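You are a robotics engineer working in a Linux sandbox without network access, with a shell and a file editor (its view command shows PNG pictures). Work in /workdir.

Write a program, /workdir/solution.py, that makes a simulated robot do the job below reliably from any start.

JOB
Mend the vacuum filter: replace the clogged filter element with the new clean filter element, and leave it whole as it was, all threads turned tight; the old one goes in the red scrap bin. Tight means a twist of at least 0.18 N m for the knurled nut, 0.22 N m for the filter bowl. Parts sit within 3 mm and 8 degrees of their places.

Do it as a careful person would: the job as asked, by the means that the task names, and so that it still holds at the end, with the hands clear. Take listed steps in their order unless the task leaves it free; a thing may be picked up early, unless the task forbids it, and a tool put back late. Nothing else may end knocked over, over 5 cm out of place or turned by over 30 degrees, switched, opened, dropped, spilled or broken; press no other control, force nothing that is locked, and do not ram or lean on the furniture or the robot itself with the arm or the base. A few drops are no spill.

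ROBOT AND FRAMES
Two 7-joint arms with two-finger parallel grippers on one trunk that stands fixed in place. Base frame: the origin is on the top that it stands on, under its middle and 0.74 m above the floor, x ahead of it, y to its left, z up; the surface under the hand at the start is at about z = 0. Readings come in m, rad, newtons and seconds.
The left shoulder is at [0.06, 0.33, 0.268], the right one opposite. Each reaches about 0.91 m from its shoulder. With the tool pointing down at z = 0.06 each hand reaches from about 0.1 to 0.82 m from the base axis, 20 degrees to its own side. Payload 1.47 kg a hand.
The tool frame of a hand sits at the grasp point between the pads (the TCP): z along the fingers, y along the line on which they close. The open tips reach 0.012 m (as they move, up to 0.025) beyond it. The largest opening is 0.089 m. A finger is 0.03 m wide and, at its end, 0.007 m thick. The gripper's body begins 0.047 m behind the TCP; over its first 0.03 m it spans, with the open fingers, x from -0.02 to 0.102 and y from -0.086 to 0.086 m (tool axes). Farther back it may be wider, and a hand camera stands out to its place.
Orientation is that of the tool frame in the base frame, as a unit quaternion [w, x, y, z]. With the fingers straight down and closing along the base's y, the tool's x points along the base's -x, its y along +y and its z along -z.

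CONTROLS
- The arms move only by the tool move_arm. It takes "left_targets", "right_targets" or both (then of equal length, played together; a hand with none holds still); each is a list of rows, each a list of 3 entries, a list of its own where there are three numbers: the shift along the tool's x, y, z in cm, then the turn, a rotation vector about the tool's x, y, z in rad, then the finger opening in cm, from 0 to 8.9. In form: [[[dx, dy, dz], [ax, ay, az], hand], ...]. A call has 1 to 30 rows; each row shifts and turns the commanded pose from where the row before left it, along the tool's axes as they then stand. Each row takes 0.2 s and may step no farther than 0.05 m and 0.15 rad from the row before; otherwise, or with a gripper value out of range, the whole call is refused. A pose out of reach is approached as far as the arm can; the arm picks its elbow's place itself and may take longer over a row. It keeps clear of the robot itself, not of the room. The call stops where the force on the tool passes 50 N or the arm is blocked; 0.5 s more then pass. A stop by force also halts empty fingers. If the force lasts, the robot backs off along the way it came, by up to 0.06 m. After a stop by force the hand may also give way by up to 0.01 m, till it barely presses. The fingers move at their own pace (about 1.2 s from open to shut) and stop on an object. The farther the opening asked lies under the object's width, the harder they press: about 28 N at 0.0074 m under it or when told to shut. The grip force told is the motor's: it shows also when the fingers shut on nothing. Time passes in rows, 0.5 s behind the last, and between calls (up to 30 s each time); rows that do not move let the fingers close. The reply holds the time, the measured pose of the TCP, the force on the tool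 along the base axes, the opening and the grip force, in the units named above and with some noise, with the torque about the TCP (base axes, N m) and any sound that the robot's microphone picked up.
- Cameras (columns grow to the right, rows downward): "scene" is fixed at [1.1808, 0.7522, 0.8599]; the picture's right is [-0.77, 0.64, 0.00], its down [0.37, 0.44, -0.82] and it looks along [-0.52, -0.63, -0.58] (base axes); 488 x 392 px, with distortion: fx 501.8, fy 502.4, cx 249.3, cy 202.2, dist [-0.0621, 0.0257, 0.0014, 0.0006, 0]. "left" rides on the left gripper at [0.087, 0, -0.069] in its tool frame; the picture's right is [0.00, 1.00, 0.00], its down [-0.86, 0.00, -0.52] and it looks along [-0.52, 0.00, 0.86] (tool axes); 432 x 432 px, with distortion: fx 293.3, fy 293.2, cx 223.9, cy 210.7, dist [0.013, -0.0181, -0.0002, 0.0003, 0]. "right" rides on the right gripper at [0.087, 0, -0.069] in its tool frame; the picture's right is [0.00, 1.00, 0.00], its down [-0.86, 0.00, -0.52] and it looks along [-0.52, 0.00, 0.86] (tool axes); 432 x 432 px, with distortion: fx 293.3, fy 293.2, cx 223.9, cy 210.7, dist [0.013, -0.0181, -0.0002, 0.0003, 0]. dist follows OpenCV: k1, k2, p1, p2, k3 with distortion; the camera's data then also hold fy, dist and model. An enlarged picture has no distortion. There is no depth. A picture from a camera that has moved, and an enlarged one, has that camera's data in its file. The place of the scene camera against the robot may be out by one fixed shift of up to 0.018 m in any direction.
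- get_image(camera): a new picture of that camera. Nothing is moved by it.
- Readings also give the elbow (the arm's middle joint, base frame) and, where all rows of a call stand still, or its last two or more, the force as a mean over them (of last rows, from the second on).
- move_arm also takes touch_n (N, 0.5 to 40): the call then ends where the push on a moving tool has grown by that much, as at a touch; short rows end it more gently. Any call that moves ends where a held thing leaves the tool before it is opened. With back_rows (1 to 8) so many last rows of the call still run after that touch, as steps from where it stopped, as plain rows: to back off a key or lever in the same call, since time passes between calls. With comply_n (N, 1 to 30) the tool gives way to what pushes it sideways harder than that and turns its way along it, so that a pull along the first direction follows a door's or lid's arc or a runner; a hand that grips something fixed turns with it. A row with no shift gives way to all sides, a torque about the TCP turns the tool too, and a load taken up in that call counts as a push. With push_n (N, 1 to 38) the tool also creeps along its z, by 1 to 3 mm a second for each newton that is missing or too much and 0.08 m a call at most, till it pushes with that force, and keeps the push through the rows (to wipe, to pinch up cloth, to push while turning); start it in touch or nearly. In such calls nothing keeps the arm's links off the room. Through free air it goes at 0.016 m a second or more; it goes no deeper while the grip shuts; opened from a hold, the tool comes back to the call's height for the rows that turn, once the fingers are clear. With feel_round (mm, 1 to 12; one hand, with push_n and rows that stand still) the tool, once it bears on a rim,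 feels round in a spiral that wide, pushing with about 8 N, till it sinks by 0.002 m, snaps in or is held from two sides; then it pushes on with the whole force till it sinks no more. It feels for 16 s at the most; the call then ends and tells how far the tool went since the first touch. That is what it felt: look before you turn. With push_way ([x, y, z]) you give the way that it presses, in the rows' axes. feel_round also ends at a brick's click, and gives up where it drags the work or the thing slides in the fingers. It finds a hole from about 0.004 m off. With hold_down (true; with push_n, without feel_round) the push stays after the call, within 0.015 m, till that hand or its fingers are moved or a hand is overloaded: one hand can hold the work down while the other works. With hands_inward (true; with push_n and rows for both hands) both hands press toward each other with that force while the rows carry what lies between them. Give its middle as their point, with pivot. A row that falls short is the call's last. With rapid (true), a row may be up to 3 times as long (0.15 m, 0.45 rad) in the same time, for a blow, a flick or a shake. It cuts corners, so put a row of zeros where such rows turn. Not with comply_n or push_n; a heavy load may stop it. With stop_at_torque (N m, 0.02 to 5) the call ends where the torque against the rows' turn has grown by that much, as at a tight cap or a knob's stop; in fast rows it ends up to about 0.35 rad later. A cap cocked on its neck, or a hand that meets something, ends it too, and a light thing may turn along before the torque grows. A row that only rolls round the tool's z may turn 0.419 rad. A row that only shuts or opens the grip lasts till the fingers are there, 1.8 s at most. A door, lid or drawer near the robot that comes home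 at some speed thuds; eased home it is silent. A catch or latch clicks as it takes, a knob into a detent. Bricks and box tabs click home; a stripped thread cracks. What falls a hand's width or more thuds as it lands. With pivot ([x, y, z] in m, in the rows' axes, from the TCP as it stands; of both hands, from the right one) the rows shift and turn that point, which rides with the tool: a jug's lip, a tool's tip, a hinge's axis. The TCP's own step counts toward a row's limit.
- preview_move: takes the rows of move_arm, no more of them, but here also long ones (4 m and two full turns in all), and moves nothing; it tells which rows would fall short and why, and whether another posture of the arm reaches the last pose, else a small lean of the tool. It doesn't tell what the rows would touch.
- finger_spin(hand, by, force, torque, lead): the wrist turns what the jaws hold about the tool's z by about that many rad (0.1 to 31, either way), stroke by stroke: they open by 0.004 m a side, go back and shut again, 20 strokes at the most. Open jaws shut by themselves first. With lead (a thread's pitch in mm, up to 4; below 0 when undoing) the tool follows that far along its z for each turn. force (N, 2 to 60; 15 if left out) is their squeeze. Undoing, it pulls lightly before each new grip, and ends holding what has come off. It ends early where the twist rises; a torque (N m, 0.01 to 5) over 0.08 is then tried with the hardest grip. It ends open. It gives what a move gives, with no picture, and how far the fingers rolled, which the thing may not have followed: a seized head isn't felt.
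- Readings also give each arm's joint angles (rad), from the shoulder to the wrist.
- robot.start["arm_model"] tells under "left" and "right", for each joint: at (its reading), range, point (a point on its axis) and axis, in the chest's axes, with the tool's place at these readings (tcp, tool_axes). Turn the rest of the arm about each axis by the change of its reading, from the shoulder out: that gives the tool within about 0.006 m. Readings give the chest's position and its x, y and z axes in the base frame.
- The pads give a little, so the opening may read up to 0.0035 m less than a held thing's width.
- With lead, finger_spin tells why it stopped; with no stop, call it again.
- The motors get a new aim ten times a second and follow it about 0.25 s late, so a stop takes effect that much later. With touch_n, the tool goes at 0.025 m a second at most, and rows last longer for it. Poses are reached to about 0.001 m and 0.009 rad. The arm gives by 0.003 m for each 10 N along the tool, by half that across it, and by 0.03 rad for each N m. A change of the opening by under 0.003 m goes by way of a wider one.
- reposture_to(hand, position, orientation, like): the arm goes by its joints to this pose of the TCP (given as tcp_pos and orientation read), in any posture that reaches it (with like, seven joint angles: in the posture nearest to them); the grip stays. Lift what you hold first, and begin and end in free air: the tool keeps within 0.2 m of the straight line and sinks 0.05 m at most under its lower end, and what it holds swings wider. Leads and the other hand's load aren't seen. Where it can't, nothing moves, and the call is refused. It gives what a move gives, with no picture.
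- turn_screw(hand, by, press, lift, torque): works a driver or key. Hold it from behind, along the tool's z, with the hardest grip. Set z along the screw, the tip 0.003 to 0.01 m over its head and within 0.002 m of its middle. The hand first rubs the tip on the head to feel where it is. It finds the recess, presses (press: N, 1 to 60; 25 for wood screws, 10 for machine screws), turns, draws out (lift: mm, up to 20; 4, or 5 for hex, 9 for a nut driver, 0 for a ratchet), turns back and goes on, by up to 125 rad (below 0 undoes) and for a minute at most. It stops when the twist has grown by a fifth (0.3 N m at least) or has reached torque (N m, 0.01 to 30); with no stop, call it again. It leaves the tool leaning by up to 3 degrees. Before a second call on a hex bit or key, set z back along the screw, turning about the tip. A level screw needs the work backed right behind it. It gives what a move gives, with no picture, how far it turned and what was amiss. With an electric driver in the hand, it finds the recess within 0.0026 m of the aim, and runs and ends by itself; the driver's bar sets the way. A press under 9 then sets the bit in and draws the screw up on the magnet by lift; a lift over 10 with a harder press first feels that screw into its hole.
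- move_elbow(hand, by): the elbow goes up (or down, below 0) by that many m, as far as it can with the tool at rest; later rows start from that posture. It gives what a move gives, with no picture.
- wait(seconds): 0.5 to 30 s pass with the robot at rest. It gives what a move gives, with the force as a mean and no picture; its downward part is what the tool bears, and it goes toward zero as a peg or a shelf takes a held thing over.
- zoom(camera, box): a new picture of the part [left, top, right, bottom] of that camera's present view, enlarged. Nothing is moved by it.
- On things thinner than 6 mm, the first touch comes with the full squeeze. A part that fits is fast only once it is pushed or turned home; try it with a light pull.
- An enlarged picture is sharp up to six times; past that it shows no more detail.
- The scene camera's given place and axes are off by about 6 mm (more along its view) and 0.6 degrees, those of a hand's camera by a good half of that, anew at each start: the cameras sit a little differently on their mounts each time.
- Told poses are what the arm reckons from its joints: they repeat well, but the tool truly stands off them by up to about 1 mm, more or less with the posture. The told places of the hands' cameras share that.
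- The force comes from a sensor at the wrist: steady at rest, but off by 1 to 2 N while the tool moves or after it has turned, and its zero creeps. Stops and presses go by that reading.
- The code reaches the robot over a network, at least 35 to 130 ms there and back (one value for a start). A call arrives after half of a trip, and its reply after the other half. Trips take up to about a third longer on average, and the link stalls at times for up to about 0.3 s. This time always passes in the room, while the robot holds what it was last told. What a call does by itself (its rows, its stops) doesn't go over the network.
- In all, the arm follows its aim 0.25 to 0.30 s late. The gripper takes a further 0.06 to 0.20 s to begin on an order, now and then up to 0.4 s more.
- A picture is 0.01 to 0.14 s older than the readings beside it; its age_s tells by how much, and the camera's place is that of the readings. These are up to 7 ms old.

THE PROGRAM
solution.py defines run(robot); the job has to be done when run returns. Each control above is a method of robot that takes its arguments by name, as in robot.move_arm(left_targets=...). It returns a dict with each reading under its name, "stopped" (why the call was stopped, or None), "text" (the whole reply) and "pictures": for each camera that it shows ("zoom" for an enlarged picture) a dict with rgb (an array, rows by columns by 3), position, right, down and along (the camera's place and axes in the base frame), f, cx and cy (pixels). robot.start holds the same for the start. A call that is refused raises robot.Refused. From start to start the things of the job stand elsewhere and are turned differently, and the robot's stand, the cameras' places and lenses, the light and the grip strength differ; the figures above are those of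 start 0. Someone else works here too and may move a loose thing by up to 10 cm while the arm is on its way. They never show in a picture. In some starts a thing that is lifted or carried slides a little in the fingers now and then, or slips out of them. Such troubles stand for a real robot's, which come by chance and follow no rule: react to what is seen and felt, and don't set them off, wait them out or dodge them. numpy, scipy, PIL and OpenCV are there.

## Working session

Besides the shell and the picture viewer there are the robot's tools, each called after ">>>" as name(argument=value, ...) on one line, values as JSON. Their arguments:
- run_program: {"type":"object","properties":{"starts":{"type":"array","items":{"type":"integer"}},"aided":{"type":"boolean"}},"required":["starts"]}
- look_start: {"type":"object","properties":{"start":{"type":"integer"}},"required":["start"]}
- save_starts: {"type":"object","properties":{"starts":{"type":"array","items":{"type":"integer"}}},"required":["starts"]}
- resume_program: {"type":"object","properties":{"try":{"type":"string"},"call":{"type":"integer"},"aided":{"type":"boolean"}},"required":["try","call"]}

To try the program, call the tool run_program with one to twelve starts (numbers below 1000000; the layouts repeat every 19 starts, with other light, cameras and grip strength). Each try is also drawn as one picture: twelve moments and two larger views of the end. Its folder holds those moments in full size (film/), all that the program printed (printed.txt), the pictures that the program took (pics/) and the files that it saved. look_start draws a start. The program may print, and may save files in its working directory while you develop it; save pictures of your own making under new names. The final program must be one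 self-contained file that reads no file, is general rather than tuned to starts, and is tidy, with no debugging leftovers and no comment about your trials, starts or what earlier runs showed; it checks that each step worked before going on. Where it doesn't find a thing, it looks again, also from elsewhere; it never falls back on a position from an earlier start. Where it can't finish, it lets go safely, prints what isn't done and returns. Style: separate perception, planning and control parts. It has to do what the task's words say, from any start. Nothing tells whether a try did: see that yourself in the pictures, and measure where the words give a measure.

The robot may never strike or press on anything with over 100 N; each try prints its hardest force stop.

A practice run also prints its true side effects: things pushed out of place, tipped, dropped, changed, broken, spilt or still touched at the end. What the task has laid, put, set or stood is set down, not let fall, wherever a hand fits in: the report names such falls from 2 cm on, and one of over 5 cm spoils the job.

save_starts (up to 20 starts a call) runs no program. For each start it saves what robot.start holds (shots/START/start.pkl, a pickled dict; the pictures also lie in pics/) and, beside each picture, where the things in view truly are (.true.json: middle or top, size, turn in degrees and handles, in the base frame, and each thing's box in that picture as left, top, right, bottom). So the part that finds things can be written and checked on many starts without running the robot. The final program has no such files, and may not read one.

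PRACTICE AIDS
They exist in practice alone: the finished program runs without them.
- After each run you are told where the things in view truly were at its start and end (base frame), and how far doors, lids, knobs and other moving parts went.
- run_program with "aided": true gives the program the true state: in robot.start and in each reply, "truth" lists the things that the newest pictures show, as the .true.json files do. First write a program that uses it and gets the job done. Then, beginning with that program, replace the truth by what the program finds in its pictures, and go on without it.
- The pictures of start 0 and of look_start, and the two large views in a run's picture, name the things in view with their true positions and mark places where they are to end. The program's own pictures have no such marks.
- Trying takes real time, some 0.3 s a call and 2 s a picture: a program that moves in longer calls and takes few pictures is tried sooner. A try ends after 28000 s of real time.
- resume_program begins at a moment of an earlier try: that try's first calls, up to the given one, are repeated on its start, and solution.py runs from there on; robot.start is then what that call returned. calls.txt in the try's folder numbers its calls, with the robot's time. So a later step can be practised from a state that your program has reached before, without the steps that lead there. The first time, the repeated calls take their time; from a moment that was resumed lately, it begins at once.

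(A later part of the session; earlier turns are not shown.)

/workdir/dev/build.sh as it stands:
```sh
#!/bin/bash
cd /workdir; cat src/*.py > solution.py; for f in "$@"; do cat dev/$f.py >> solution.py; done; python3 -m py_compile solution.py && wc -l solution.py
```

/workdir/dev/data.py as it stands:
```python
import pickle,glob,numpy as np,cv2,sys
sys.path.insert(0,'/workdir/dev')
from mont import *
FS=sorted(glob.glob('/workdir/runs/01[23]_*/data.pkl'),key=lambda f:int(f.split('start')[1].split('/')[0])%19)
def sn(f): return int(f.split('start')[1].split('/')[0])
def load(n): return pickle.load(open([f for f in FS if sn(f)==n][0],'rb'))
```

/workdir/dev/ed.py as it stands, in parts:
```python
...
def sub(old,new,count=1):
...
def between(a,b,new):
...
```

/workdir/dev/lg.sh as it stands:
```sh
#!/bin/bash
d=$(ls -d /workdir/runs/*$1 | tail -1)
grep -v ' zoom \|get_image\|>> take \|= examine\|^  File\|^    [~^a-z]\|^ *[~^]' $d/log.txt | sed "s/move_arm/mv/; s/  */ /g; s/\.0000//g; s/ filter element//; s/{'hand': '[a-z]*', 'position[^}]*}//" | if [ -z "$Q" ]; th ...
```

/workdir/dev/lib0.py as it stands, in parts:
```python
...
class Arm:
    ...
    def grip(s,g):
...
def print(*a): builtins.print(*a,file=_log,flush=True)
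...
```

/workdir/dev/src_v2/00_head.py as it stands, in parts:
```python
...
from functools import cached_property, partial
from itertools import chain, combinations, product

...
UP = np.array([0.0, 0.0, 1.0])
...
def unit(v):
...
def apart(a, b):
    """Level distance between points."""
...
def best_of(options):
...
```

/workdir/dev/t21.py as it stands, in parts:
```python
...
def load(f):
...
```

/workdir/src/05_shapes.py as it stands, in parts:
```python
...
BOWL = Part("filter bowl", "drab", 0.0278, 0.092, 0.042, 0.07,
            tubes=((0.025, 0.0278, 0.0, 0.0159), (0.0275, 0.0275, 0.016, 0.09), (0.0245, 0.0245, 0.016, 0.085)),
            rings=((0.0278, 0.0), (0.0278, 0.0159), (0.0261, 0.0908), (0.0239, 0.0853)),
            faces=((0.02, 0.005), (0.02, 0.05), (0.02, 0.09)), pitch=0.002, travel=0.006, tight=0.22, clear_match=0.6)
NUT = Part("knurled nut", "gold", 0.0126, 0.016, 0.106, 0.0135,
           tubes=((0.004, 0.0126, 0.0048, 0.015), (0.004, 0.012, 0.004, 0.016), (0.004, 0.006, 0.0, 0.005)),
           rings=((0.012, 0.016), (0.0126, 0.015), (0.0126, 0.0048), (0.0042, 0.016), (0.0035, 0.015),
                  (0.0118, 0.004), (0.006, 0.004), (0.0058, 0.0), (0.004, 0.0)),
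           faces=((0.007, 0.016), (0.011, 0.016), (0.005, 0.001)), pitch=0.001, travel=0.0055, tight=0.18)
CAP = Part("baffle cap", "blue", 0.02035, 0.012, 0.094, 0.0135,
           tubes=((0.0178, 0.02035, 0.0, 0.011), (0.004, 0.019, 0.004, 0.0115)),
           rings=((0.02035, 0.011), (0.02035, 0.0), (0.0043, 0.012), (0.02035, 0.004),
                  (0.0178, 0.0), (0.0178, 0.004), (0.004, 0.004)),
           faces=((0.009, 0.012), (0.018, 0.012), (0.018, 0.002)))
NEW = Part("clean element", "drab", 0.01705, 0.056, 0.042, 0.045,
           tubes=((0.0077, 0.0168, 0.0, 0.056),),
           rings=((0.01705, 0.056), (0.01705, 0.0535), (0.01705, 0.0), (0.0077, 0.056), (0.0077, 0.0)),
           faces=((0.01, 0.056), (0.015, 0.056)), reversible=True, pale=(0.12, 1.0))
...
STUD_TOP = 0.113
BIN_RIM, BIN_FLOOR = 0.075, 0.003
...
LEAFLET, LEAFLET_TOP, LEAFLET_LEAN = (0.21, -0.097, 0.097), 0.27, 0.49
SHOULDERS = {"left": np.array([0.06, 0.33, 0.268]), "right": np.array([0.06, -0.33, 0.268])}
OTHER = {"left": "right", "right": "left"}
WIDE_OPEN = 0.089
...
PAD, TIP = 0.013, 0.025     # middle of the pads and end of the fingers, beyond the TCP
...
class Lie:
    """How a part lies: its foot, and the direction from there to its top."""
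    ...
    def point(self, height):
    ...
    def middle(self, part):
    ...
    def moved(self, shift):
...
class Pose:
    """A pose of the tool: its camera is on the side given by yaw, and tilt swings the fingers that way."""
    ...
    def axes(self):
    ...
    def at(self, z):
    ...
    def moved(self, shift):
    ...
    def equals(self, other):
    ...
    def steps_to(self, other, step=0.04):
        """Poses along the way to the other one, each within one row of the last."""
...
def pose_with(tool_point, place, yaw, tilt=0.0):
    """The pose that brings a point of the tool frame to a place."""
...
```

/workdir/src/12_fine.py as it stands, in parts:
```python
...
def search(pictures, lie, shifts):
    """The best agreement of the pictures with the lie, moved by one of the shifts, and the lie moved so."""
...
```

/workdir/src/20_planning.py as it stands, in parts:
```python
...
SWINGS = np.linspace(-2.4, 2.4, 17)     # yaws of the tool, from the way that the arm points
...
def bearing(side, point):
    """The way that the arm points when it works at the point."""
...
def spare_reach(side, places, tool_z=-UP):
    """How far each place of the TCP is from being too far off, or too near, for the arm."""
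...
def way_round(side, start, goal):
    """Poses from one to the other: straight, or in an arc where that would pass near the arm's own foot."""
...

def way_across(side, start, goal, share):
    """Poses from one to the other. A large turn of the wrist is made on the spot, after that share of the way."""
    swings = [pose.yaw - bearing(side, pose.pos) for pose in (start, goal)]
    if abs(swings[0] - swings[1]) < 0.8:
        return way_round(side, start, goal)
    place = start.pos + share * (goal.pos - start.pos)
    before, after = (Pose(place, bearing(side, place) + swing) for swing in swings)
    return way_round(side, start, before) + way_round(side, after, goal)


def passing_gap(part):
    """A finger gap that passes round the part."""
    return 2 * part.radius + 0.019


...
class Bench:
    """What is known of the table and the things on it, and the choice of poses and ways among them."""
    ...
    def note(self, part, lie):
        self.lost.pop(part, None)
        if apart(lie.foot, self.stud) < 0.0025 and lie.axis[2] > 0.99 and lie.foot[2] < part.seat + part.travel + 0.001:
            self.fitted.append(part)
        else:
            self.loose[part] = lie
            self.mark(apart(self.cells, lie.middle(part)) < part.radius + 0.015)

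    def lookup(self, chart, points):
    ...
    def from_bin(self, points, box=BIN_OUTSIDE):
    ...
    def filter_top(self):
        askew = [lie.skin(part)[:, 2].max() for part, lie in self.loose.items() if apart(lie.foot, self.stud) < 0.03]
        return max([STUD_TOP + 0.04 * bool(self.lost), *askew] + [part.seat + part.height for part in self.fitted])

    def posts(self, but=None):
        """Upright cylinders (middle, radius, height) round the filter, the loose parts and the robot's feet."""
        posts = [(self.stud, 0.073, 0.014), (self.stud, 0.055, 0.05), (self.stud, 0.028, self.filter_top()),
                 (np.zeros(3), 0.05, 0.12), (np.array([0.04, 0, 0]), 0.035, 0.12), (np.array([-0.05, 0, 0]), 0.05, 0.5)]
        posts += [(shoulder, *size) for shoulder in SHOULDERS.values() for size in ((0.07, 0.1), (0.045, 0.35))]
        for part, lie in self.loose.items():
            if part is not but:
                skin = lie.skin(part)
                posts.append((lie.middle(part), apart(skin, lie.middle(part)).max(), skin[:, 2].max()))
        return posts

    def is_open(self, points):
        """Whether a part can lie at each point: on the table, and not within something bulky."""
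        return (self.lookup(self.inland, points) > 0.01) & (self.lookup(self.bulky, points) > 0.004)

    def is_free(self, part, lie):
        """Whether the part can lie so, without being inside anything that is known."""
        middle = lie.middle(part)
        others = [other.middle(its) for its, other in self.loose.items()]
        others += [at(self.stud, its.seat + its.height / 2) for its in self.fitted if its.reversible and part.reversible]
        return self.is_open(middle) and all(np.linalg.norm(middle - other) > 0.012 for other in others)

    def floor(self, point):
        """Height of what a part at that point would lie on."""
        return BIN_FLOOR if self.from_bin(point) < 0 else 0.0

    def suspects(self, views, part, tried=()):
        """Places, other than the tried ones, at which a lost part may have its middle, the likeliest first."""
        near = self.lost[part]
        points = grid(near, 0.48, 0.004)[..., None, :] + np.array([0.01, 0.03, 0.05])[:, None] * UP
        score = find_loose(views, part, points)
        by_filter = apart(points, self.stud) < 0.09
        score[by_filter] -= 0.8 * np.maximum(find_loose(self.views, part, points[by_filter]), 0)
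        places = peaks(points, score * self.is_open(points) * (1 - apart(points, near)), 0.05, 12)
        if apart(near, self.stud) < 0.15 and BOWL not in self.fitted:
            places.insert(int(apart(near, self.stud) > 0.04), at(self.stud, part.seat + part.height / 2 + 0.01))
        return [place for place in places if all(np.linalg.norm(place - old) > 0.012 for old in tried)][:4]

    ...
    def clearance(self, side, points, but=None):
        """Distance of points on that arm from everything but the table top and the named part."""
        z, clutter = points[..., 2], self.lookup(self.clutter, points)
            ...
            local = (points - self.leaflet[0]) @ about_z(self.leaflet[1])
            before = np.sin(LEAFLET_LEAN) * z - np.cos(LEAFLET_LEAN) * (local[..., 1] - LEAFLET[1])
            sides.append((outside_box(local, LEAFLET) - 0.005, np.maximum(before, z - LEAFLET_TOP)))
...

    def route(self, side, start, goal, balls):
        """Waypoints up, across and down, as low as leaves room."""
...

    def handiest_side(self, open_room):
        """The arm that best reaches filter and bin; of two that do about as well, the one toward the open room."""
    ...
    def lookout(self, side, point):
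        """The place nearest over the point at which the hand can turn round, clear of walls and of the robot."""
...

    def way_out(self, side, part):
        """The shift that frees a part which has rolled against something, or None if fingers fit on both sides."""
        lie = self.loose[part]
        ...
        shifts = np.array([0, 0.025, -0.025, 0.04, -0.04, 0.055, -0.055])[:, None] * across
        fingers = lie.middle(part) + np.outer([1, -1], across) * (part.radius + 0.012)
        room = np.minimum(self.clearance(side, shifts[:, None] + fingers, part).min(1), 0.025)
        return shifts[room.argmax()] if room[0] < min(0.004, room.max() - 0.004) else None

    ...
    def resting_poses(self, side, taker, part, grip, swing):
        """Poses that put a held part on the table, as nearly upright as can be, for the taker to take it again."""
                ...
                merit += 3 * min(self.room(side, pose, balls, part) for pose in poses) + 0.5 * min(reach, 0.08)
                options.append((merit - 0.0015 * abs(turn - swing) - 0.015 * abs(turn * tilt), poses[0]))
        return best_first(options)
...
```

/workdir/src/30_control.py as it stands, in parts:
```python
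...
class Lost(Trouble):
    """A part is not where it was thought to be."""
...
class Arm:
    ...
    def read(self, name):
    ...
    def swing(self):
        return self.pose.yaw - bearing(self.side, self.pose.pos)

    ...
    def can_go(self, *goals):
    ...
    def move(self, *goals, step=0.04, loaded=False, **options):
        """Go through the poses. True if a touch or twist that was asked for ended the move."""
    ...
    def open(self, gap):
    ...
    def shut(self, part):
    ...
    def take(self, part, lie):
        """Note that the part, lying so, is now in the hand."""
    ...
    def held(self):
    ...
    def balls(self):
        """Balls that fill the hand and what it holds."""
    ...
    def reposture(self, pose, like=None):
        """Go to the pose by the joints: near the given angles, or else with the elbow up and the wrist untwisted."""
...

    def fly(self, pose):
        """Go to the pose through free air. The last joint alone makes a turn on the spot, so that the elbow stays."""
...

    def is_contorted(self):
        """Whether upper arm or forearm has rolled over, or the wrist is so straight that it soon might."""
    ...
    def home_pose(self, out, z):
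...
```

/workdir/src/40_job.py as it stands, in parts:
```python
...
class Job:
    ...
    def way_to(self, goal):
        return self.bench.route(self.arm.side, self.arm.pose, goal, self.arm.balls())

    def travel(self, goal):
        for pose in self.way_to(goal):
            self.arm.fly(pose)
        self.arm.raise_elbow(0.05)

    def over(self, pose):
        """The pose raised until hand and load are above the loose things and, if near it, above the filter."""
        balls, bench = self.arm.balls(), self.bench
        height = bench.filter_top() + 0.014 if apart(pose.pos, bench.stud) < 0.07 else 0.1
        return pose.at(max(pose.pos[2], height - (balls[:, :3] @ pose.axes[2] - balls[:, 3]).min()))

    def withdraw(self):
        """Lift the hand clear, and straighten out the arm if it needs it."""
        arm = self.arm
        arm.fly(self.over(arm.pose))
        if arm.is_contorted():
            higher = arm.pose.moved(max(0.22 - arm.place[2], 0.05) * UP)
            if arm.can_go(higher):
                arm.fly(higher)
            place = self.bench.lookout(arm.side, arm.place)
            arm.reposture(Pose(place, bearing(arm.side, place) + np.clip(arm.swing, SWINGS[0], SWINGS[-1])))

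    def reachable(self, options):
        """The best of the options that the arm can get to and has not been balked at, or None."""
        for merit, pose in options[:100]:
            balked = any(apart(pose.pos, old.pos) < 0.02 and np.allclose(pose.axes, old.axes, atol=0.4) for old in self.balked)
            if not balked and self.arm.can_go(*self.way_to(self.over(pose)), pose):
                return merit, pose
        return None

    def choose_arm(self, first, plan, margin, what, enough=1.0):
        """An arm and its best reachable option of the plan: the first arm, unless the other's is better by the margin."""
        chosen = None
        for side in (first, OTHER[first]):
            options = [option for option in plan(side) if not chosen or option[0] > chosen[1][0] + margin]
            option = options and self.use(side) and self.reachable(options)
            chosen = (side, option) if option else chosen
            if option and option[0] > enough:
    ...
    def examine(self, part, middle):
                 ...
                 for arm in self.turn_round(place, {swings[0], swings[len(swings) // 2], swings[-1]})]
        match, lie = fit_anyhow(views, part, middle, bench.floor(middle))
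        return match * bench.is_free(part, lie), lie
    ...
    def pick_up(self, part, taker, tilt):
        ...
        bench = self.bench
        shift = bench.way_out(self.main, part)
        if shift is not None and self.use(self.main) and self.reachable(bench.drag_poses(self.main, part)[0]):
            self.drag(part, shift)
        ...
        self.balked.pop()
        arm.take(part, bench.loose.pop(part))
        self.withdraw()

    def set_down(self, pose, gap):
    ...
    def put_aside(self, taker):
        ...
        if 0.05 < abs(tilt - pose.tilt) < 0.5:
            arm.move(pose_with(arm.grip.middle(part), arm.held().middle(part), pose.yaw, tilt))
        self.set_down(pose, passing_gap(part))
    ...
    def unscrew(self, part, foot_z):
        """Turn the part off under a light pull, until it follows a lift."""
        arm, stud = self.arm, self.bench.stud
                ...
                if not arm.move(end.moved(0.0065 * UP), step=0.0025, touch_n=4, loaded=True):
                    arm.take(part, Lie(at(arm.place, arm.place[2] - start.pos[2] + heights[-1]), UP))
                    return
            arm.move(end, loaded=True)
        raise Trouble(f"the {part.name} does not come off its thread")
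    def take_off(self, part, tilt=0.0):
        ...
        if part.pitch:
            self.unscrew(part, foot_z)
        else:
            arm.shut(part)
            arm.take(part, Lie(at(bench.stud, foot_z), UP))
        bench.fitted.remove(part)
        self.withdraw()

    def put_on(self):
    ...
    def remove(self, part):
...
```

```bash
cd /workdir/dev && rm -rf src_v3 && cp -r ../src src_v3 && python3 - <<'E'
from ed import *
sub("from itertools import chain, combinations, product","from itertools import chain, combinations, groupby, product")
between('    def route(','    def handiest_side','''    def route(self, side, start, goal, balls, loaded):
        """Poses that lead to the goal with room to spare. A load is kept low, so that it cannot fall far."""
        ends = start.pos[2], goal.pos[2]
        heights = np.unique([*ends, *np.arange(min(ends), 0.41, 0.012)])
        ways = [way_across(side, start.at(0), goal.at(0), share) for share in (0.5, 1, 0)]
        return best_of(self.profile(side, way, heights, ends, balls, 25 * loaded)
                       for way in ways[:3 if turns_much(side, start, goal) else 1])[1]

    def profile(self, side, way, heights, ends, balls, dread):
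        """Merit and poses of the best level and upright legs along a way, where each metre of height costs the dread."""
        poses = [way[0], *(pose for here, there in zip(way, way[1:]) for pose in here.steps_to(there, 0.02))]
        cost, choices = np.where(heights == ends[0], 0.0, np.inf), []
        for pose in poses:
            column = pose.moved(heights[:, None] * UP)
            room = np.min([self.room(side, column, balls, enough=0.02), heights + lowest(pose, balls) + 0.005,
                           spare_reach(side, column.pos, pose.axes[:, 2])], 0)
            toll = 1 + dread * heights + ((0.02 - room) / 0.004) ** 2
            climb = np.r_[0, np.cumsum((toll[1:] + toll[:-1]) * np.diff(heights) / 0.04)]
            total = (cost + toll / 2)[:, None] + abs(climb[:, None] - climb) + (heights[:, None] != heights) + toll / 2
            cost = total.min(0)
            choices.append(total.argmin(0))
        level, legs = np.searchsorted(heights, ends[1]), []
        merit = -cost[level]
        for pose, choice in zip(poses[::-1], choices[::-1]):
            legs += [pose.at(heights[level]), pose.at(heights[choice[level]])]
            level = choice[level]
        return merit, legs[::-1]

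''')
between('def way_across(','def passing_gap','''def swing_of(side, pose):
    return pose.yaw - bearing(side, pose.pos)


def turns_much(side, start, goal):
    return abs(swing_of(side, start) - swing_of(side, goal)) > 0.8


def way_across(side, start, goal, share):
    """Poses from one to the other. A large turn of the wrist is made on the spot, after that share of the way."""
    if not turns_much(side, start, goal):
        return way_round(side, start, goal)
    place = start.pos + share * (goal.pos - start.pos)
    before, after = (Pose(place, bearing(side, place) + swing_of(side, pose)) for pose in (start, goal))
    return way_round(side, start, before) + way_round(side, after, goal)


def lowest(pose, balls):
    """Height of the balls' lowest point over the TCP."""
    return (balls[:, :3] @ pose.axes[2] - balls[:, 3]).min()


''')
sub("return self.pose.yaw - bearing(self.side, self.pose.pos)","return swing_of(self.side, self.pose)")
between('    def fly(self','    def is_contorted','''    def fly(self, *poses):
        """Go through the poses in free air. The last joint alone makes a turn on the spot, so that the elbow stays."""
        legs = [(here.equals(replace(there, yaw=here.yaw)) and not there.tilt, there)
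                for here, there in zip((self.pose, *poses), poses) if not here.equals(there)]
        for on_the_spot, group in groupby(legs, lambda leg: leg[0]):
            goals = [goal for _, goal in group]
            if on_the_spot:
                last_joint = self.sense * (self.wrist + goals[-1].yaw - self.pose.yaw)
                self.reposture(goals[-1], [*self.read("joint angles")[:6], last_joint])
            else:
                self.move(*goals, step=0.025 if self.part else 0.04)

''')
sub("self.bench.route(self.arm.side, self.arm.pose, goal, self.arm.balls())","self.bench.route(self.arm.side, self.arm.pose, goal, self.arm.balls(), bool(self.arm.part))")
sub('''        for pose in self.way_to(goal):
            self.arm.fly(pose)
''','''        self.arm.fly(*self.way_to(goal))
''')
between('    def over(self','    def reachable','''    def over(self, pose):
        """The pose raised above the filter if near it, else above all loose things; a load in the open only a little."""
        arm, bench = self.arm, self.bench
        if apart(pose.pos, bench.stud) < 0.07:
            height = bench.filter_top() + 0.014
        elif arm.part and bench.from_bin(pose.pos) > 0 and bench.room(arm.side, pose, arm.balls()) > 0.008:
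            height = 0.017
        else:
            height = 0.1
        return pose.at(max(pose.pos[2], height - lowest(pose, arm.balls())))

    def withdraw(self):
        """Lift the hand clear, and straighten out the arm if it needs it."""
        arm = self.arm
        arm.fly(self.over(arm.pose))
        if arm.is_contorted():
            for z in (0.29, 0.24, 0.19):
                if z > arm.place[2] and arm.can_go(arm.pose.at(z)):
                    arm.fly(arm.pose.at(z))
            place = self.bench.lookout(arm.side, arm.place)
            arm.reposture(Pose(place, bearing(arm.side, place) + np.clip(arm.swing, SWINGS[0], SWINGS[-1])))

    def lift(self, part, lie):
        """Take up the gripped part, gently at first in case it is caught."""
        arm = self.arm
        arm.take(part, lie)
        if arm.move(arm.pose.moved(0.008 * UP), step=0.004, touch_n=12, loaded=True):
            arm.open(passing_gap(part))
            raise Lost(part, "is caught")
        self.withdraw()

''')
sub('''        arm.take(part, bench.loose.pop(part))
        self.withdraw()
''','''        self.lift(part, bench.loose.pop(part))
''')
sub('''            self.unscrew(part, foot_z)
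        else:
            arm.shut(part)
            arm.take(part, Lie(at(bench.stud, foot_z), UP))
        bench.fitted.remove(part)
        self.withdraw()
''','''            lie = self.unscrew(part, foot_z)
        else:
            lie = Lie(at(bench.stud, foot_z), UP)
            arm.shut(part)
        bench.fitted.remove(part)
        self.lift(part, lie)
''')
sub('''                    arm.take(part, Lie(at(arm.place, arm.place[2] - start.pos[2] + heights[-1]), UP))
                    return
''','''                    return Lie(at(arm.place, arm.place[2] - start.pos[2] + heights[-1]), UP)
''')
sub('until it follows a lift."""','until it follows a lift. Gives how it then lies."""')
sub('''arm.move(pose_with(arm.grip.middle(part), arm.held().middle(part), pose.yaw, tilt))''','''arm.move(pose_with(arm.grip.middle(part), arm.held().middle(part) + 0.015 * UP, pose.yaw, tilt))''')
sub("lie.foot[2] < part.seat + part.travel + 0.001:","lie.foot[2] < part.seat + 1.4 * part.travel + 0.001:")
between('    def floor(self','    def suspects','''    def floor(self, part, point):
        """Height of what the part would lie on at that point."""
        if apart(point, self.stud) < 0.001:
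            return part.seat + part.travel
        return BIN_FLOOR if self.from_bin(point) < 0 else 0.0

''')
sub("bench.floor(middle)","bench.floor(part, middle)")
sub('''            places.insert(int(apart(near, self.stud) > 0.04), at(self.stud, part.seat + part.height / 2 + 0.01))
        return [place for place in places if all(np.linalg.norm(place - old) > 0.012 for old in tried)][:4]''','''            first = int(apart(near, self.stud) > 0.04)
            rises = np.arange(0.01, STUD_TOP - part.seat + 0.005, 0.033)[:2]
            places[first:first] = [at(self.stud, part.seat + part.height / 2 + rise) for rise in rises]
        return [place for place in places if all(np.linalg.norm(place - old) > 0.012 for old in tried)][:4]''')
between('    def is_open(self','    def is_free','''    def is_open(self, points):
        """Whether a part can lie at each point: on the table, and not within the robot or something bulky."""
        gaps = [apart(points, middle) - radius for middle, radius, _ in ROBOT_POSTS]
        return np.min([*gaps, self.lookup(self.inland, points), self.lookup(self.bulky, points)], 0) > 0.005

''')
sub('''(self.stud, 0.028, self.filter_top()),
                 (np.zeros(3), 0.05, 0.12), (np.array([0.04, 0, 0]), 0.035, 0.12), (np.array([-0.05, 0, 0]), 0.05, 0.5)]
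        posts += [(shoulder, *size) for shoulder in SHOULDERS.values() for size in ((0.07, 0.1), (0.045, 0.35))]
''','''(self.stud, 0.028, self.filter_top()), *ROBOT_POSTS]
''')
sub('''OTHER = {''','''ROBOT_POSTS = [((0.0, 0.0), 0.05, 0.12), ((0.04, 0.0), 0.035, 0.12), ((-0.05, 0.0), 0.05, 0.5),    # middle, radius, height
               *((shoulder, *size) for shoulder in SHOULDERS.values() for size in ((0.07, 0.1), (0.045, 0.35)))]
OTHER = {''')
sub('''    def way_out(self, side, part):
        """The shift that frees a part which has rolled against something, or None if fingers fit on both sides."""''','''    def way_out(self, side, part, least):
        """The shift that frees a part which has rolled against something, or None if both fingers have the least room."""''')
sub("fingers = lie.middle(part) + np.outer","fingers = at(lie.middle(part), lie.middle(part)[2] - 0.008) + np.outer")
sub("if room[0] < min(0.004, room.max() - 0.004)","if room[0] < min(least, room.max() - 0.004)")
sub('''        shift = bench.way_out(self.main, part)
''','''        balked = any(apart(pose.pos, bench.loose[part].middle(part)) < 0.03 for pose in self.balked)
        shift = bench.way_out(self.main, part, 0.02 if balked else 0.006)
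''')
sub("before = np.sin(LEAFLET_LEAN) * z - np.cos(LEAFLET_LEAN) * (local[..., 1] - LEAFLET[1])","before = np.sin(LEAFLET_LEAN) * z - np.cos(LEAFLET_LEAN) * (local[..., 1] - LEAFLET[1]) - 0.005")
E
cat > t24.py <<'E'
from t21 import *
def corners(P):
    P=[p for i,p in enumerate(P) if i==0 or not p.equals(P[i-1])]
    d=[unit(np.r_[b.pos-a.pos,0.001*(b.yaw-a.yaw)]) for a,b in zip(P,P[1:])]
    K=[P[0]]+[P[i+1] for i in range(len(d)-1) if d[i]@d[i+1]<0.9]+[P[-1]]
    return ' '.join(f'{int(p.pos[0]*1e3)},{int(p.pos[1]*1e3)},{int(p.pos[2]*1e3)}/{p.yaw:.1f}' for p in K)
class A: pass
def one(f):
    T,vs,d=load(f)
    F=at(T['filter bowl']['centre'],0); b=Bench(vs,F); b.note(NEW,Lie(at(T['clean filter element']['centre'],0),UP))
    side=b.handiest_side(np.array([0,1 if F[0]>.55 else -1,0])); out=[f'{sn(f)%19} {side}']
    j=object.__new__(Job); j.bench=b; j.arm=a=object.__new__(Arm); a.side=side; a.gap=0.089; a.part=None; a.home=0.5*(1 if side=='right' else -1)
    a.pose=a.home_pose(.22,.63); L=b.lookout(side,F); t=time.time(); out.append(corners(j.way_to(Pose(L,bearing(side,L)+2.1)))+f' {time.time()-t:.1f}s')
    for p in (BOWL,NUT,CAP):
        b.fitted.remove(p); a.part=p; a.grip=Lie((PAD+p.hold)*UP,-UP); a.pose=j.over(Pose(F,bearing(side,F)+2.6))
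        o=b.resting_poses(side,side,p,a.grip,2.6); t=time.time()
        out.append(corners(j.way_to(j.over(o[0][1])))+f' {time.time()-t:.1f}s')
        b.note(p,Lie(at(o[0][1].pos,0),UP))
    return '\n  '.join(out)
if __name__=='__main__':
    from multiprocessing import Pool
    for r in Pool(2).map(one,[FS[i] for i in (0,3,7,8,11)]): print(r)
E
python3 t24.py
```

```text
0 left
  253,224,630/-0.5 282,200,630/-0.5 282,200,310/-0.5 401,104,310/-0.6 401,104,310/1.5 550,-15,310/1.5 0.1s
  580,-40,219/2.0 580,-40,219/2.0 557,35,219/2.0 557,35,159/2.0 546,73,159/2.0 546,73,100/2.0 529,130,100/2.0 0.0s
  580,-40,153/2.0 580,-40,163/2.0 515,0,163/1.9 515,0,103/1.9 468,29,103/1.8 468,29,43/1.8 419,60,43/1.8 0.0s
  580,-40,153/2.0 580,-40,163/2.0 489,-67,163/1.7 489,-67,103/1.7 434,-83,103/1.6 434,-83,43/1.6 379,-100,43/1.5 0.1s
3 right
  253,-224,630/0.5 253,-224,310/0.5 271,-147,310/0.7 271,-147,310/2.8 290,-70,310/2.9 0.1s
  290,-70,219/3.4 290,-70,219/3.4 306,-146,219/3.1 306,-146,172/3.1 329,-260,172/2.7 329,-260,100/2.7 0.0s
  290,-70,153/3.4 290,-70,163/3.4 240,15,163/3.5 240,15,103/3.5 219,49,103/3.6 219,49,43/3.6 0.0s
  290,-70,153/3.4 290,-70,163/3.4 327,11,163/3.4 327,11,91/3.4 342,43,91/3.3 342,43,43/3.3 350,60,43/3.3 0.0s
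7 right
  253,-224,630/0.5 253,-224,310/0.5 196,-72,310/1.1 196,-72,310/3.2 139,79,310/3.5 0.1s
  140,80,219/4.0 140,80,219/4.0 160,8,219/3.8 160,8,172/3.8 190,-99,172/3.5 190,-99,100/3.5 0.0s
  140,80,153/4.0 140,80,163/4.0 191,25,163/3.8 191,25,139/3.8 230,-15,139/3.7 230,-15,139/2.6 320,-110,139/2.2 320,-110,43/2.2 0.2s
  140,80,153/4.0 140,80,163/4.0 140,80,163/1.1 185,131,163/1.0 185,131,103/1.0 220,169,103/1.0 220,169,43/1.0 0.2s
8 right
  253,-224,630/0.5 253,-224,310/0.5 246,-122,310/0.8 246,-122,310/2.9 240,-20,310/3.1 0.1s
  240,-20,219/3.6 240,-20,219/3.6 257,-95,219/3.3 257,-95,172/3.3 279,-190,172/3.0 279,-190,100/3.0 0.0s
  240,-20,153/3.6 240,-20,163/3.6 195,9,163/3.8 195,9,163/2.4 180,19,163/2.4 180,19,127/2.4 150,39,127/2.5 150,39,43/2.5 0.2s
  240,-20,153/3.6 240,-20,163/3.6 120,-100,163/3.4 120,-100,43/3.4 0.1s
10 left
  253,224,630/-0.5 253,224,310/-0.5 271,77,310/-0.9 271,77,310/1.2 290,-70,310/1.1 0.1s
  290,-70,219/1.6 290,-70,219/1.6 202,-82,219/1.2 202,-82,159/1.2 167,-87,159/1.1 167,-87,100/1.1 149,-90,100/1.0 0.0s
  290,-70,153/1.6 290,-70,163/1.6 335,-7,163/1.6 335,-7,103/1.6 358,24,103/1.6 358,24,43/1.6 370,39,43/1.6 0.0s
  290,-70,153/1.6 290,-70,163/1.6 325,8,163/1.7 325,8,115/1.7 339,39,115/1.8 339,39,115/0.4 390,150,115/0.7 390,150,43/0.7 0.2s
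```

```bash
cd /workdir/dev && python3 - <<'E'
from ed import *
sub("balls, enough=0.02), heights + lowest(pose, balls) + 0.005,","balls, enough=0.015), heights + lowest(pose, balls),")
sub("((0.02 - room) / 0.004) ** 2","((0.015 - room) / 0.003) ** 2")
sub("0.0015 * abs(turn - swing) - 0.015","0.005 * abs(turn - swing) - 0.015")
between('    def posts(self','        for part, lie in self.loose.items():\n            if part is not but','''    def posts(self, but=None):
        """Upright cylinders (middle, radius, height) round the robot's feet, the filter and the loose parts."""
        posts = [*ROBOT_POSTS, (self.stud, 0.073, 0.014), (self.stud, 0.055, 0.05),
                 (self.stud, 0.04 if self.lost else 0.005, self.filter_top())]
        posts += [(self.stud, part.radius, part.seat + part.height) for part in self.fitted]
''')
sub("STUD_TOP + 0.04 * bool(self.lost), *askew] + [part.seat + part.height for part in self.fitted])","STUD_TOP, *askew, *(STUD_TOP + 0.8 * part.height for part in self.lost),\n                    *(part.seat + part.height for part in self.fitted)])")
E
./build.sh wrap abuse
```

```text
1854 solution.py
```

>>> run_program(starts=[219,221,222,213,216,212], aided=true)

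```text
start 219: the program ran to its end; ended at 348 s after 191 calls; force stops 0; side effects: filter baffle on the floor; picture: runs/034_start219/film.png
truly, at the start (base frame, m): clean filter element middle [0.24, -0.178, 0.028], turned 14.0 degrees; baffle cap middle [0.29, -0.07, 0.1], turned -90.0 degrees; knurled nut middle [0.29, -0.07, 0.114], turned -90.0 degrees; filter bowl middle [0.29, -0.07, 0.088], turned -90.0 degrees; clogged filter element middle [0.29, -0.07, 0.07], turned -90.0 degrees; red scrap bin top [0.228, 0.152, 0.003], turned -90.0 degrees; leaflet middle [0.52, -0.075, 0.133], turned -108.0 degrees; red scrap bin middle [0.215, 0.152, 0.038], turned -90.0 degrees
truly, at the end (base frame, m): clean filter element middle [0.24, -0.178, 0.028], turned 14.0 degrees; baffle cap middle [0.647, 1.981, -0.719], turned -94.0 degrees; knurled nut middle [0.161, -0.07, 0.008], turned -76.0 degrees; filter bowl middle [0.325, -0.348, 0.028], turned 6.0 degrees; clogged filter element middle [0.29, -0.07, 0.07], turned -90.0 degrees; red scrap bin top [0.228, 0.152, 0.003], turned -90.0 degrees; leaflet middle [0.52, -0.075, 0.133], turned -108.0 degrees; red scrap bin middle [0.215, 0.152, 0.038], turned -90.0 degrees
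!! locate on the floor
('on the floor')
                     ^^^^^^^^^^^^^^^^^^^^^^^^^^^^^^^^^^
RuntimeError: on the floor

start 221: the program ran to its end; ended at 328 s after 162 calls; force stops 0; side effects: filter nut on the floor; picture: runs/034_start221/film.png
truly, at the start (base frame, m): clean filter element middle [0.351, -0.197, 0.028], turned 36.0 degrees; baffle cap middle [0.39, 0.03, 0.1], turned -90.0 degrees; knurled nut middle [0.39, 0.03, 0.114], turned -90.0 degrees; filter bowl middle [0.39, 0.03, 0.088], turned -90.0 degrees; clogged filter element middle [0.39, 0.03, 0.07], turned -90.0 degrees; red scrap bin top [0.263, 0.193, 0.003], turned -128.0 degrees; red scrap bin middle [0.253, 0.201, 0.038], turned -128.0 degrees; leaflet middle [0.698, 0.007, 0.133], turned -87.0 degrees
truly, at the end (base frame, m): clean filter element middle [0.351, -0.197, 0.028], turned 36.0 degrees; baffle cap middle [0.39, 0.03, 0.1], turned -89.0 degrees; knurled nut middle [0.058, -0.841, -0.732], turned 114.0 degrees; filter bowl middle [0.094, -0.04, 0.028], turned -108.0 degrees; clogged filter element middle [0.39, 0.03, 0.07], turned -90.0 degrees; red scrap bin top [0.263, 0.193, 0.003], turned -128.0 degrees; red scrap bin middle [0.253, 0.201, 0.038], turned -128.0 degrees; leaflet middle [0.698, 0.007, 0.133], turned -87.0 degrees
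!! locate on the floor
('on the floor')
                     ^^^^^^^^^^^^^^^^^^^^^^^^^^^^^^^^^^
RuntimeError: on the floor

start 222: the program ran to its end; ended at 570 s after 316 calls; force stops 0; side effects: none; picture: runs/034_start222/film.png
truly, at the start (base frame, m): clean filter element middle [0.471, -0.062, 0.028], turned -112.0 degrees; baffle cap middle [0.58, -0.04, 0.1], turned 180.0 degrees; knurled nut middle [0.58, -0.04, 0.114], turned 180.0 degrees; filter bowl middle [0.58, -0.04, 0.088], turned 180.0 degrees; clogged filter element middle [0.58, -0.04, 0.07], turned -180.0 degrees; red scrap bin top [0.749, 0.053, 0.003], turned -159.0 degrees; leaflet middle [0.538, -0.303, 0.133], turned -174.0 degrees
truly, at the end (base frame, m): clean filter element middle [0.464, -0.065, 0.028], turned -122.0 degrees; baffle cap middle [0.488, -0.035, 0.01], turned 135.0 degrees; knurled nut middle [0.58, 0.1, 0.008], turned 128.0 degrees; filter bowl middle [0.45, 0.082, 0.046], turned -25.0 degrees; clogged filter element middle [0.693, 0.053, 0.017], turned -145.0 degrees; red scrap bin top [0.766, 0.063, 0.003], turned -157.0 degrees; red scrap bin middle [0.761, 0.075, 0.038], turned -157.0 degrees
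!! pick_up the fingers do not get round the clogged element
!! pick_up the fingers do not get round the clogged element
!! pick_up the fingers do not get round the clogged element
!! pick_up the fingers do not get round the clogged element
!! pick_up the fingers do not get round the clogged element
Stopped because the fingers do not get round the clogged element. Not done: put the clogged element in the bin; fit the clean element; fit the baffle cap; fit the knurled nut; fit the filter bowl; take the hand away.

start 213: the program ran to its end; ended at 1054 s after 481 calls; force stops 0; side effects: none; picture: runs/034_start213/film.png
truly, at the start (base frame, m): clean filter element middle [0.244, -0.21, 0.028], turned -163.0 degrees; baffle cap middle [0.29, 0.03, 0.1], turned -90.0 degrees; knurled nut middle [0.29, 0.03, 0.114], turned -90.0 degrees; filter bowl middle [0.29, 0.03, 0.088], turned -90.0 degrees; clogged filter element middle [0.29, 0.03, 0.07], turned -90.0 degrees; leaflet middle [0.522, 0.07, 0.133], turned -100.0 degrees; red scrap bin middle [0.192, 0.195, 0.038], turned -99.0 degrees
truly, at the end (base frame, m): clean filter element middle [0.244, -0.21, 0.028], turned -163.0 degrees; baffle cap middle [0.35, -0.22, 0.006], turned -148.0 degrees; knurled nut middle [0.322, -0.087, 0.008], turned 148.0 degrees; filter bowl middle [0.179, -0.092, 0.046], turned 101.0 degrees; clogged filter element middle [-0.059, 0.195, 0.017], turned -35.0 degrees; red scrap bin top [0.205, 0.195, 0.003], turned -98.0 degrees; red scrap bin middle [0.192, 0.197, 0.038], turned -98.0 degrees; leaflet middle [0.522, 0.07, 0.133], turned -100.0 degrees
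!! pick_up the filter bowl is not where it was
!! locate the clogged element is not to be found
                                  ^^^^^^^^^^^^^^^^^^^^^^^^^^^^^^^^^^^^^^^^^
RuntimeError: not found

start 216: the program ran to its end; ended at 1435 s after 786 calls; force stops 0; side effects: none; picture: runs/034_start216/film.png
truly, at the start (base frame, m): clean filter element middle [0.031, -0.082, 0.028], turned 27.0 degrees; baffle cap middle [0.14, 0.08, 0.1], turned -90.0 degrees; knurled nut middle [0.14, 0.08, 0.114], turned -90.0 degrees; filter bowl middle [0.14, 0.08, 0.088], turned -90.0 degrees; clogged filter element middle [0.14, 0.08, 0.07], turned -90.0 degrees; leaflet middle [0.39, 0.2, 0.133], turned -96.0 degrees
truly, at the end (base frame, m): clean filter element middle [0.14, 0.08, 0.07], turned 130.0 degrees; baffle cap middle [0.14, 0.08, 0.1], turned 153.0 degrees; knurled nut middle [0.14, 0.08, 0.114], turned 50.0 degrees; filter bowl middle [0.14, 0.08, 0.088], turned -101.0 degrees; clogged filter element middle [0.028, 0.212, 0.031], turned 3.0 degrees; red scrap bin top [0.021, 0.201, 0.003], turned -82.0 degrees; red scrap bin middle [0.008, 0.199, 0.038], turned -82.0 degrees; leaflet middle [0.39, 0.2, 0.133], turned -96.0 degrees
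!! pick_up the knurled nut is not where it was
The element is changed, nut and bowl are tight, and the old element is in the bin.

start 212: the program ran to its end; ended at 796 s after 496 calls; force stops 0; side effects: none; picture: runs/034_start212/film.png
truly, at the start (base frame, m): clean filter element middle [0.163, -0.254, 0.028], turned -131.0 degrees; baffle cap middle [0.29, -0.07, 0.1], turned -90.0 degrees; knurled nut middle [0.29, -0.07, 0.114], turned -90.0 degrees; filter bowl middle [0.29, -0.07, 0.088], turned -90.0 degrees; clogged filter element middle [0.29, -0.07, 0.07], turned -90.0 degrees; leaflet middle [0.546, 0.027, 0.133], turned -109.0 degrees; red scrap bin middle [0.227, 0.222, 0.038], turned -117.0 degrees
truly, at the end (base frame, m): clean filter element middle [0.29, -0.07, 0.07], turned -120.0 degrees; baffle cap middle [0.29, -0.07, 0.1], turned -103.0 degrees; knurled nut middle [0.175, 0.105, 0.008], turned 147.0 degrees; filter bowl middle [0.34, -0.271, 0.046], turned 20.0 degrees; clogged filter element middle [0.246, 0.208, 0.031], turned 174.0 degrees; red scrap bin top [0.238, 0.216, 0.003], turned -117.0 degrees; red scrap bin middle [0.227, 0.222, 0.038], turned -117.0 degrees; leaflet middle [0.546, 0.027, 0.133], turned -109.0 degrees
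!! lift it found no way there; nothing moved
Stopped because it found no way there; nothing moved. Not done: fit the knurled nut; fit the filter bowl; take the hand away.
```

```bash
cd /workdir && cat > dev/drops.py <<'E'
import glob,re,sys
for d in sorted(glob.glob('/workdir/runs/'+sys.argv[1])):
    L=open(d+'/log.txt').read().split('\n')
    for i,l in enumerate(L):
        if l.startswith('!!') and 'slipped' in l:
            prev=[x for x in L[:i] if ' gap ' in x][-2:]
            pos=[[int(float(v)) for v in re.search(r'\[([- \d.]+)\] F',x).group(1).split()] for x in prev]
            inj=[x.split()[-2:] for x in L[i-8:i] if 'INJECT' in x]
            s=[x for x in L[i:] if x.startswith('## suspects')][:1]
            print(d[-3:],l.split()[1],*pos,'/'.join(inj[0]) if inj else 'real',s and s[0][12:])
E
python3 dev/drops.py '034_*' | sed 's/, /,/g'; Q=1 W=200 dev/lg.sh 034_start212 | grep -B12 -m1 -A3 'REFUSED'
```

```text
212 put_aside [289,-71,154] [219,48,44] 0/12 knurled nut ([0.284,-0.06,0.115],9) [57,12,45,77]
212 put_in_bin [289,-70,184] [247,209,157] 8/17 clogged element ([0.281,0.03,0.021],81) [13,101,101,200]
212 put_on [159,-62,74] [290,-71,185] 0/12 clean element ([0.16,-0.062,0.028],0) [2,130,130,248]
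212 put_on [349,68,44] [289,-71,155] 3/13 baffle cap ([0.341,0.04,0.006],0) [1,122]
212 put_on [219,48,44] [289,-71,154] 6/14 knurled nut ([0.175,0.106,0.008],180) [2,210,31]
212 lift [175,93,43] [176,94,210] real knurled nut ([0.175,0.105,0.008],180) [2]
213 put_aside [289,29,219] [180,-90,99] 0/15 filter bowl ([0.287,0.027,0.1],4) [157,4,4,38]
213 put_aside [290,29,154] [295,-40,128] 0/8 knurled nut ([0.322,-0.087,0.008],180) [3,120,253]
213 put_in_bin [290,29,186] [249,111,158] 2/10 clogged element ([-0.059,0.195,0.017],90) [386,386,531,338]
216 put_aside [140,80,218] [190,-99,99] 9/17 filter bowl ([0.211,-0.115,0.028],90) [26,207,207,5]
216 put_aside [140,80,154] [229,190,44] 8/16 knurled nut ([0.207,0.166,0.008],0) [2,108]
216 put_aside [139,80,153] [359,-119,42] 0/21 baffle cap ([0.325,-0.059,0.006],0) [1,31]
216 put_aside [139,80,185] [369,-149,74] 4/22 clogged element ([0.253,0.159,0.017],90) [151,29,158,260]
216 put_on [369,-149,74] [139,81,184] 1/22 clean element ([0.434,-0.135,0.017],90) [30,12,18,213]
216 put_on [325,-58,45] [139,80,154] 8/17 baffle cap ([0.241,-0.017,0.006],0) [2]
216 put_on [181,168,43] [139,80,154] 5/13 knurled nut ([0.159,0.261,0.008],180) [4,181,34,33]
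219 put_aside [288,-70,218] [338,-390,100] 1/22 filter bowl ([0.325,-0.348,0.028],90) [21,10,42,210]
219 put_aside [289,-70,156] [368,59,45] 0/13 baffle cap ([0.647,1.981,-0.719],90) [2082]
221 put_aside [390,30,219] [260,-90,100] 5/15 filter bowl ([0.094,-0.04,0.028],90) [29,304,304,5]
221 put_aside [390,29,155] [271,-40,44] 0/12 knurled nut ([0.058,-0.841,-0.732],0) [932]
222 put_aside [579,-39,219] [448,79,99] 0/14 filter bowl ([0.577,-0.037,0.1],4) [184,3,3,171]
222 put_aside [579,-39,153] [369,-88,43] 6/17 baffle cap ([0.488,-0.035,0.01],167) [4,92,31]
222 put_in_bin [659,6,157] [738,48,157] 0/8 clogged element ([0.656,0.028,0.017],90) [14,101,101,16]
 473 768.4 r mv 20 {'touch_n': 4} [175.7 94.7 27.1] F [0.0, -0.2, 0.1] Tz -0.02 gap 0.0445 0.0 q [ 1.6 0.3 -0.4 2.6 2.6 0.8 -2.9] el 0.02 
 = fit_near [knurled nut] [0.9351,Lie[175.7 103.8 16. ][ 0. -0. -1.]] 0.2s
 475 769.6 r mv 1 {'touch_n': 4} [176.2 92.4 26.4] F [-0.1, -0.6, -0.5] Tz -0.02 gap 0.0445 0.0 q [ 1.6 0.3 -0.4 2.7 2.6 0.8 -2.9] el 0.02 
 476 771.0 r mv 1 [176. 93.2 26.4] F [-0.2, 0.0, 0.1] Tz 0.01 gap 0.0258 25.7 q [ 1.6 0.3 -0.4 2.7 2.6 0.8 -2.9] el 0.02 
>> lift [knurled nut,Lie[175.7 103.8 16. ][ 0. -0. -1.]]
 = grip Lie[-2.6 0. 14.6][-0.82 0. 0.57]
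 477 772.0 r mv 2 {'touch_n': 12} [175.9 92.4 34.4] F [-0.1, -0.1, -0.6] Tz -0.01 gap 0.0258 25.8 q [ 1.6 0.2 -0.4 2.7 2.6 0.8 -2.9] el 0.01 
 T knurled nut [0.175, 0.105, 0.016] tilt 180 yaw 147.0 [0.008, 0.024]
 478 772.9 r mv 1 [175.8 92.3 42.7] F [0.0, 0.1, -0.8] Tz -0.01 gap 0.0258 26.2 q [ 1.6 0.2 -0.4 2.7 2.6 0.7 -2.9] el 0.01 
 T knurled nut [0.175, 0.105, 0.024] tilt 180 yaw 147.0 [0.016, 0.032]
 480 775.8 r mv 10 [176.2 92.9 289.1] F [-0.2, 0.1, -0.5] Tz -0.02 gap 0.0258 25.9 q [ 2.4 -0.8 -0.8 2.5 1.9 -0.5 -2.3] el -0.18 
 T knurled nut [0.176, 0.105, 0.271] tilt 180 yaw 147.0 [0.263, 0.279]
 481 reposture_to REFUSED it found no way there; nothing moved
!! lift Refused('it found no way there; nothing moved')
 483 reposture_to REFUSED it found no way there; nothing moved
 485 reposture_to REFUSED it found no way there; nothing moved
```

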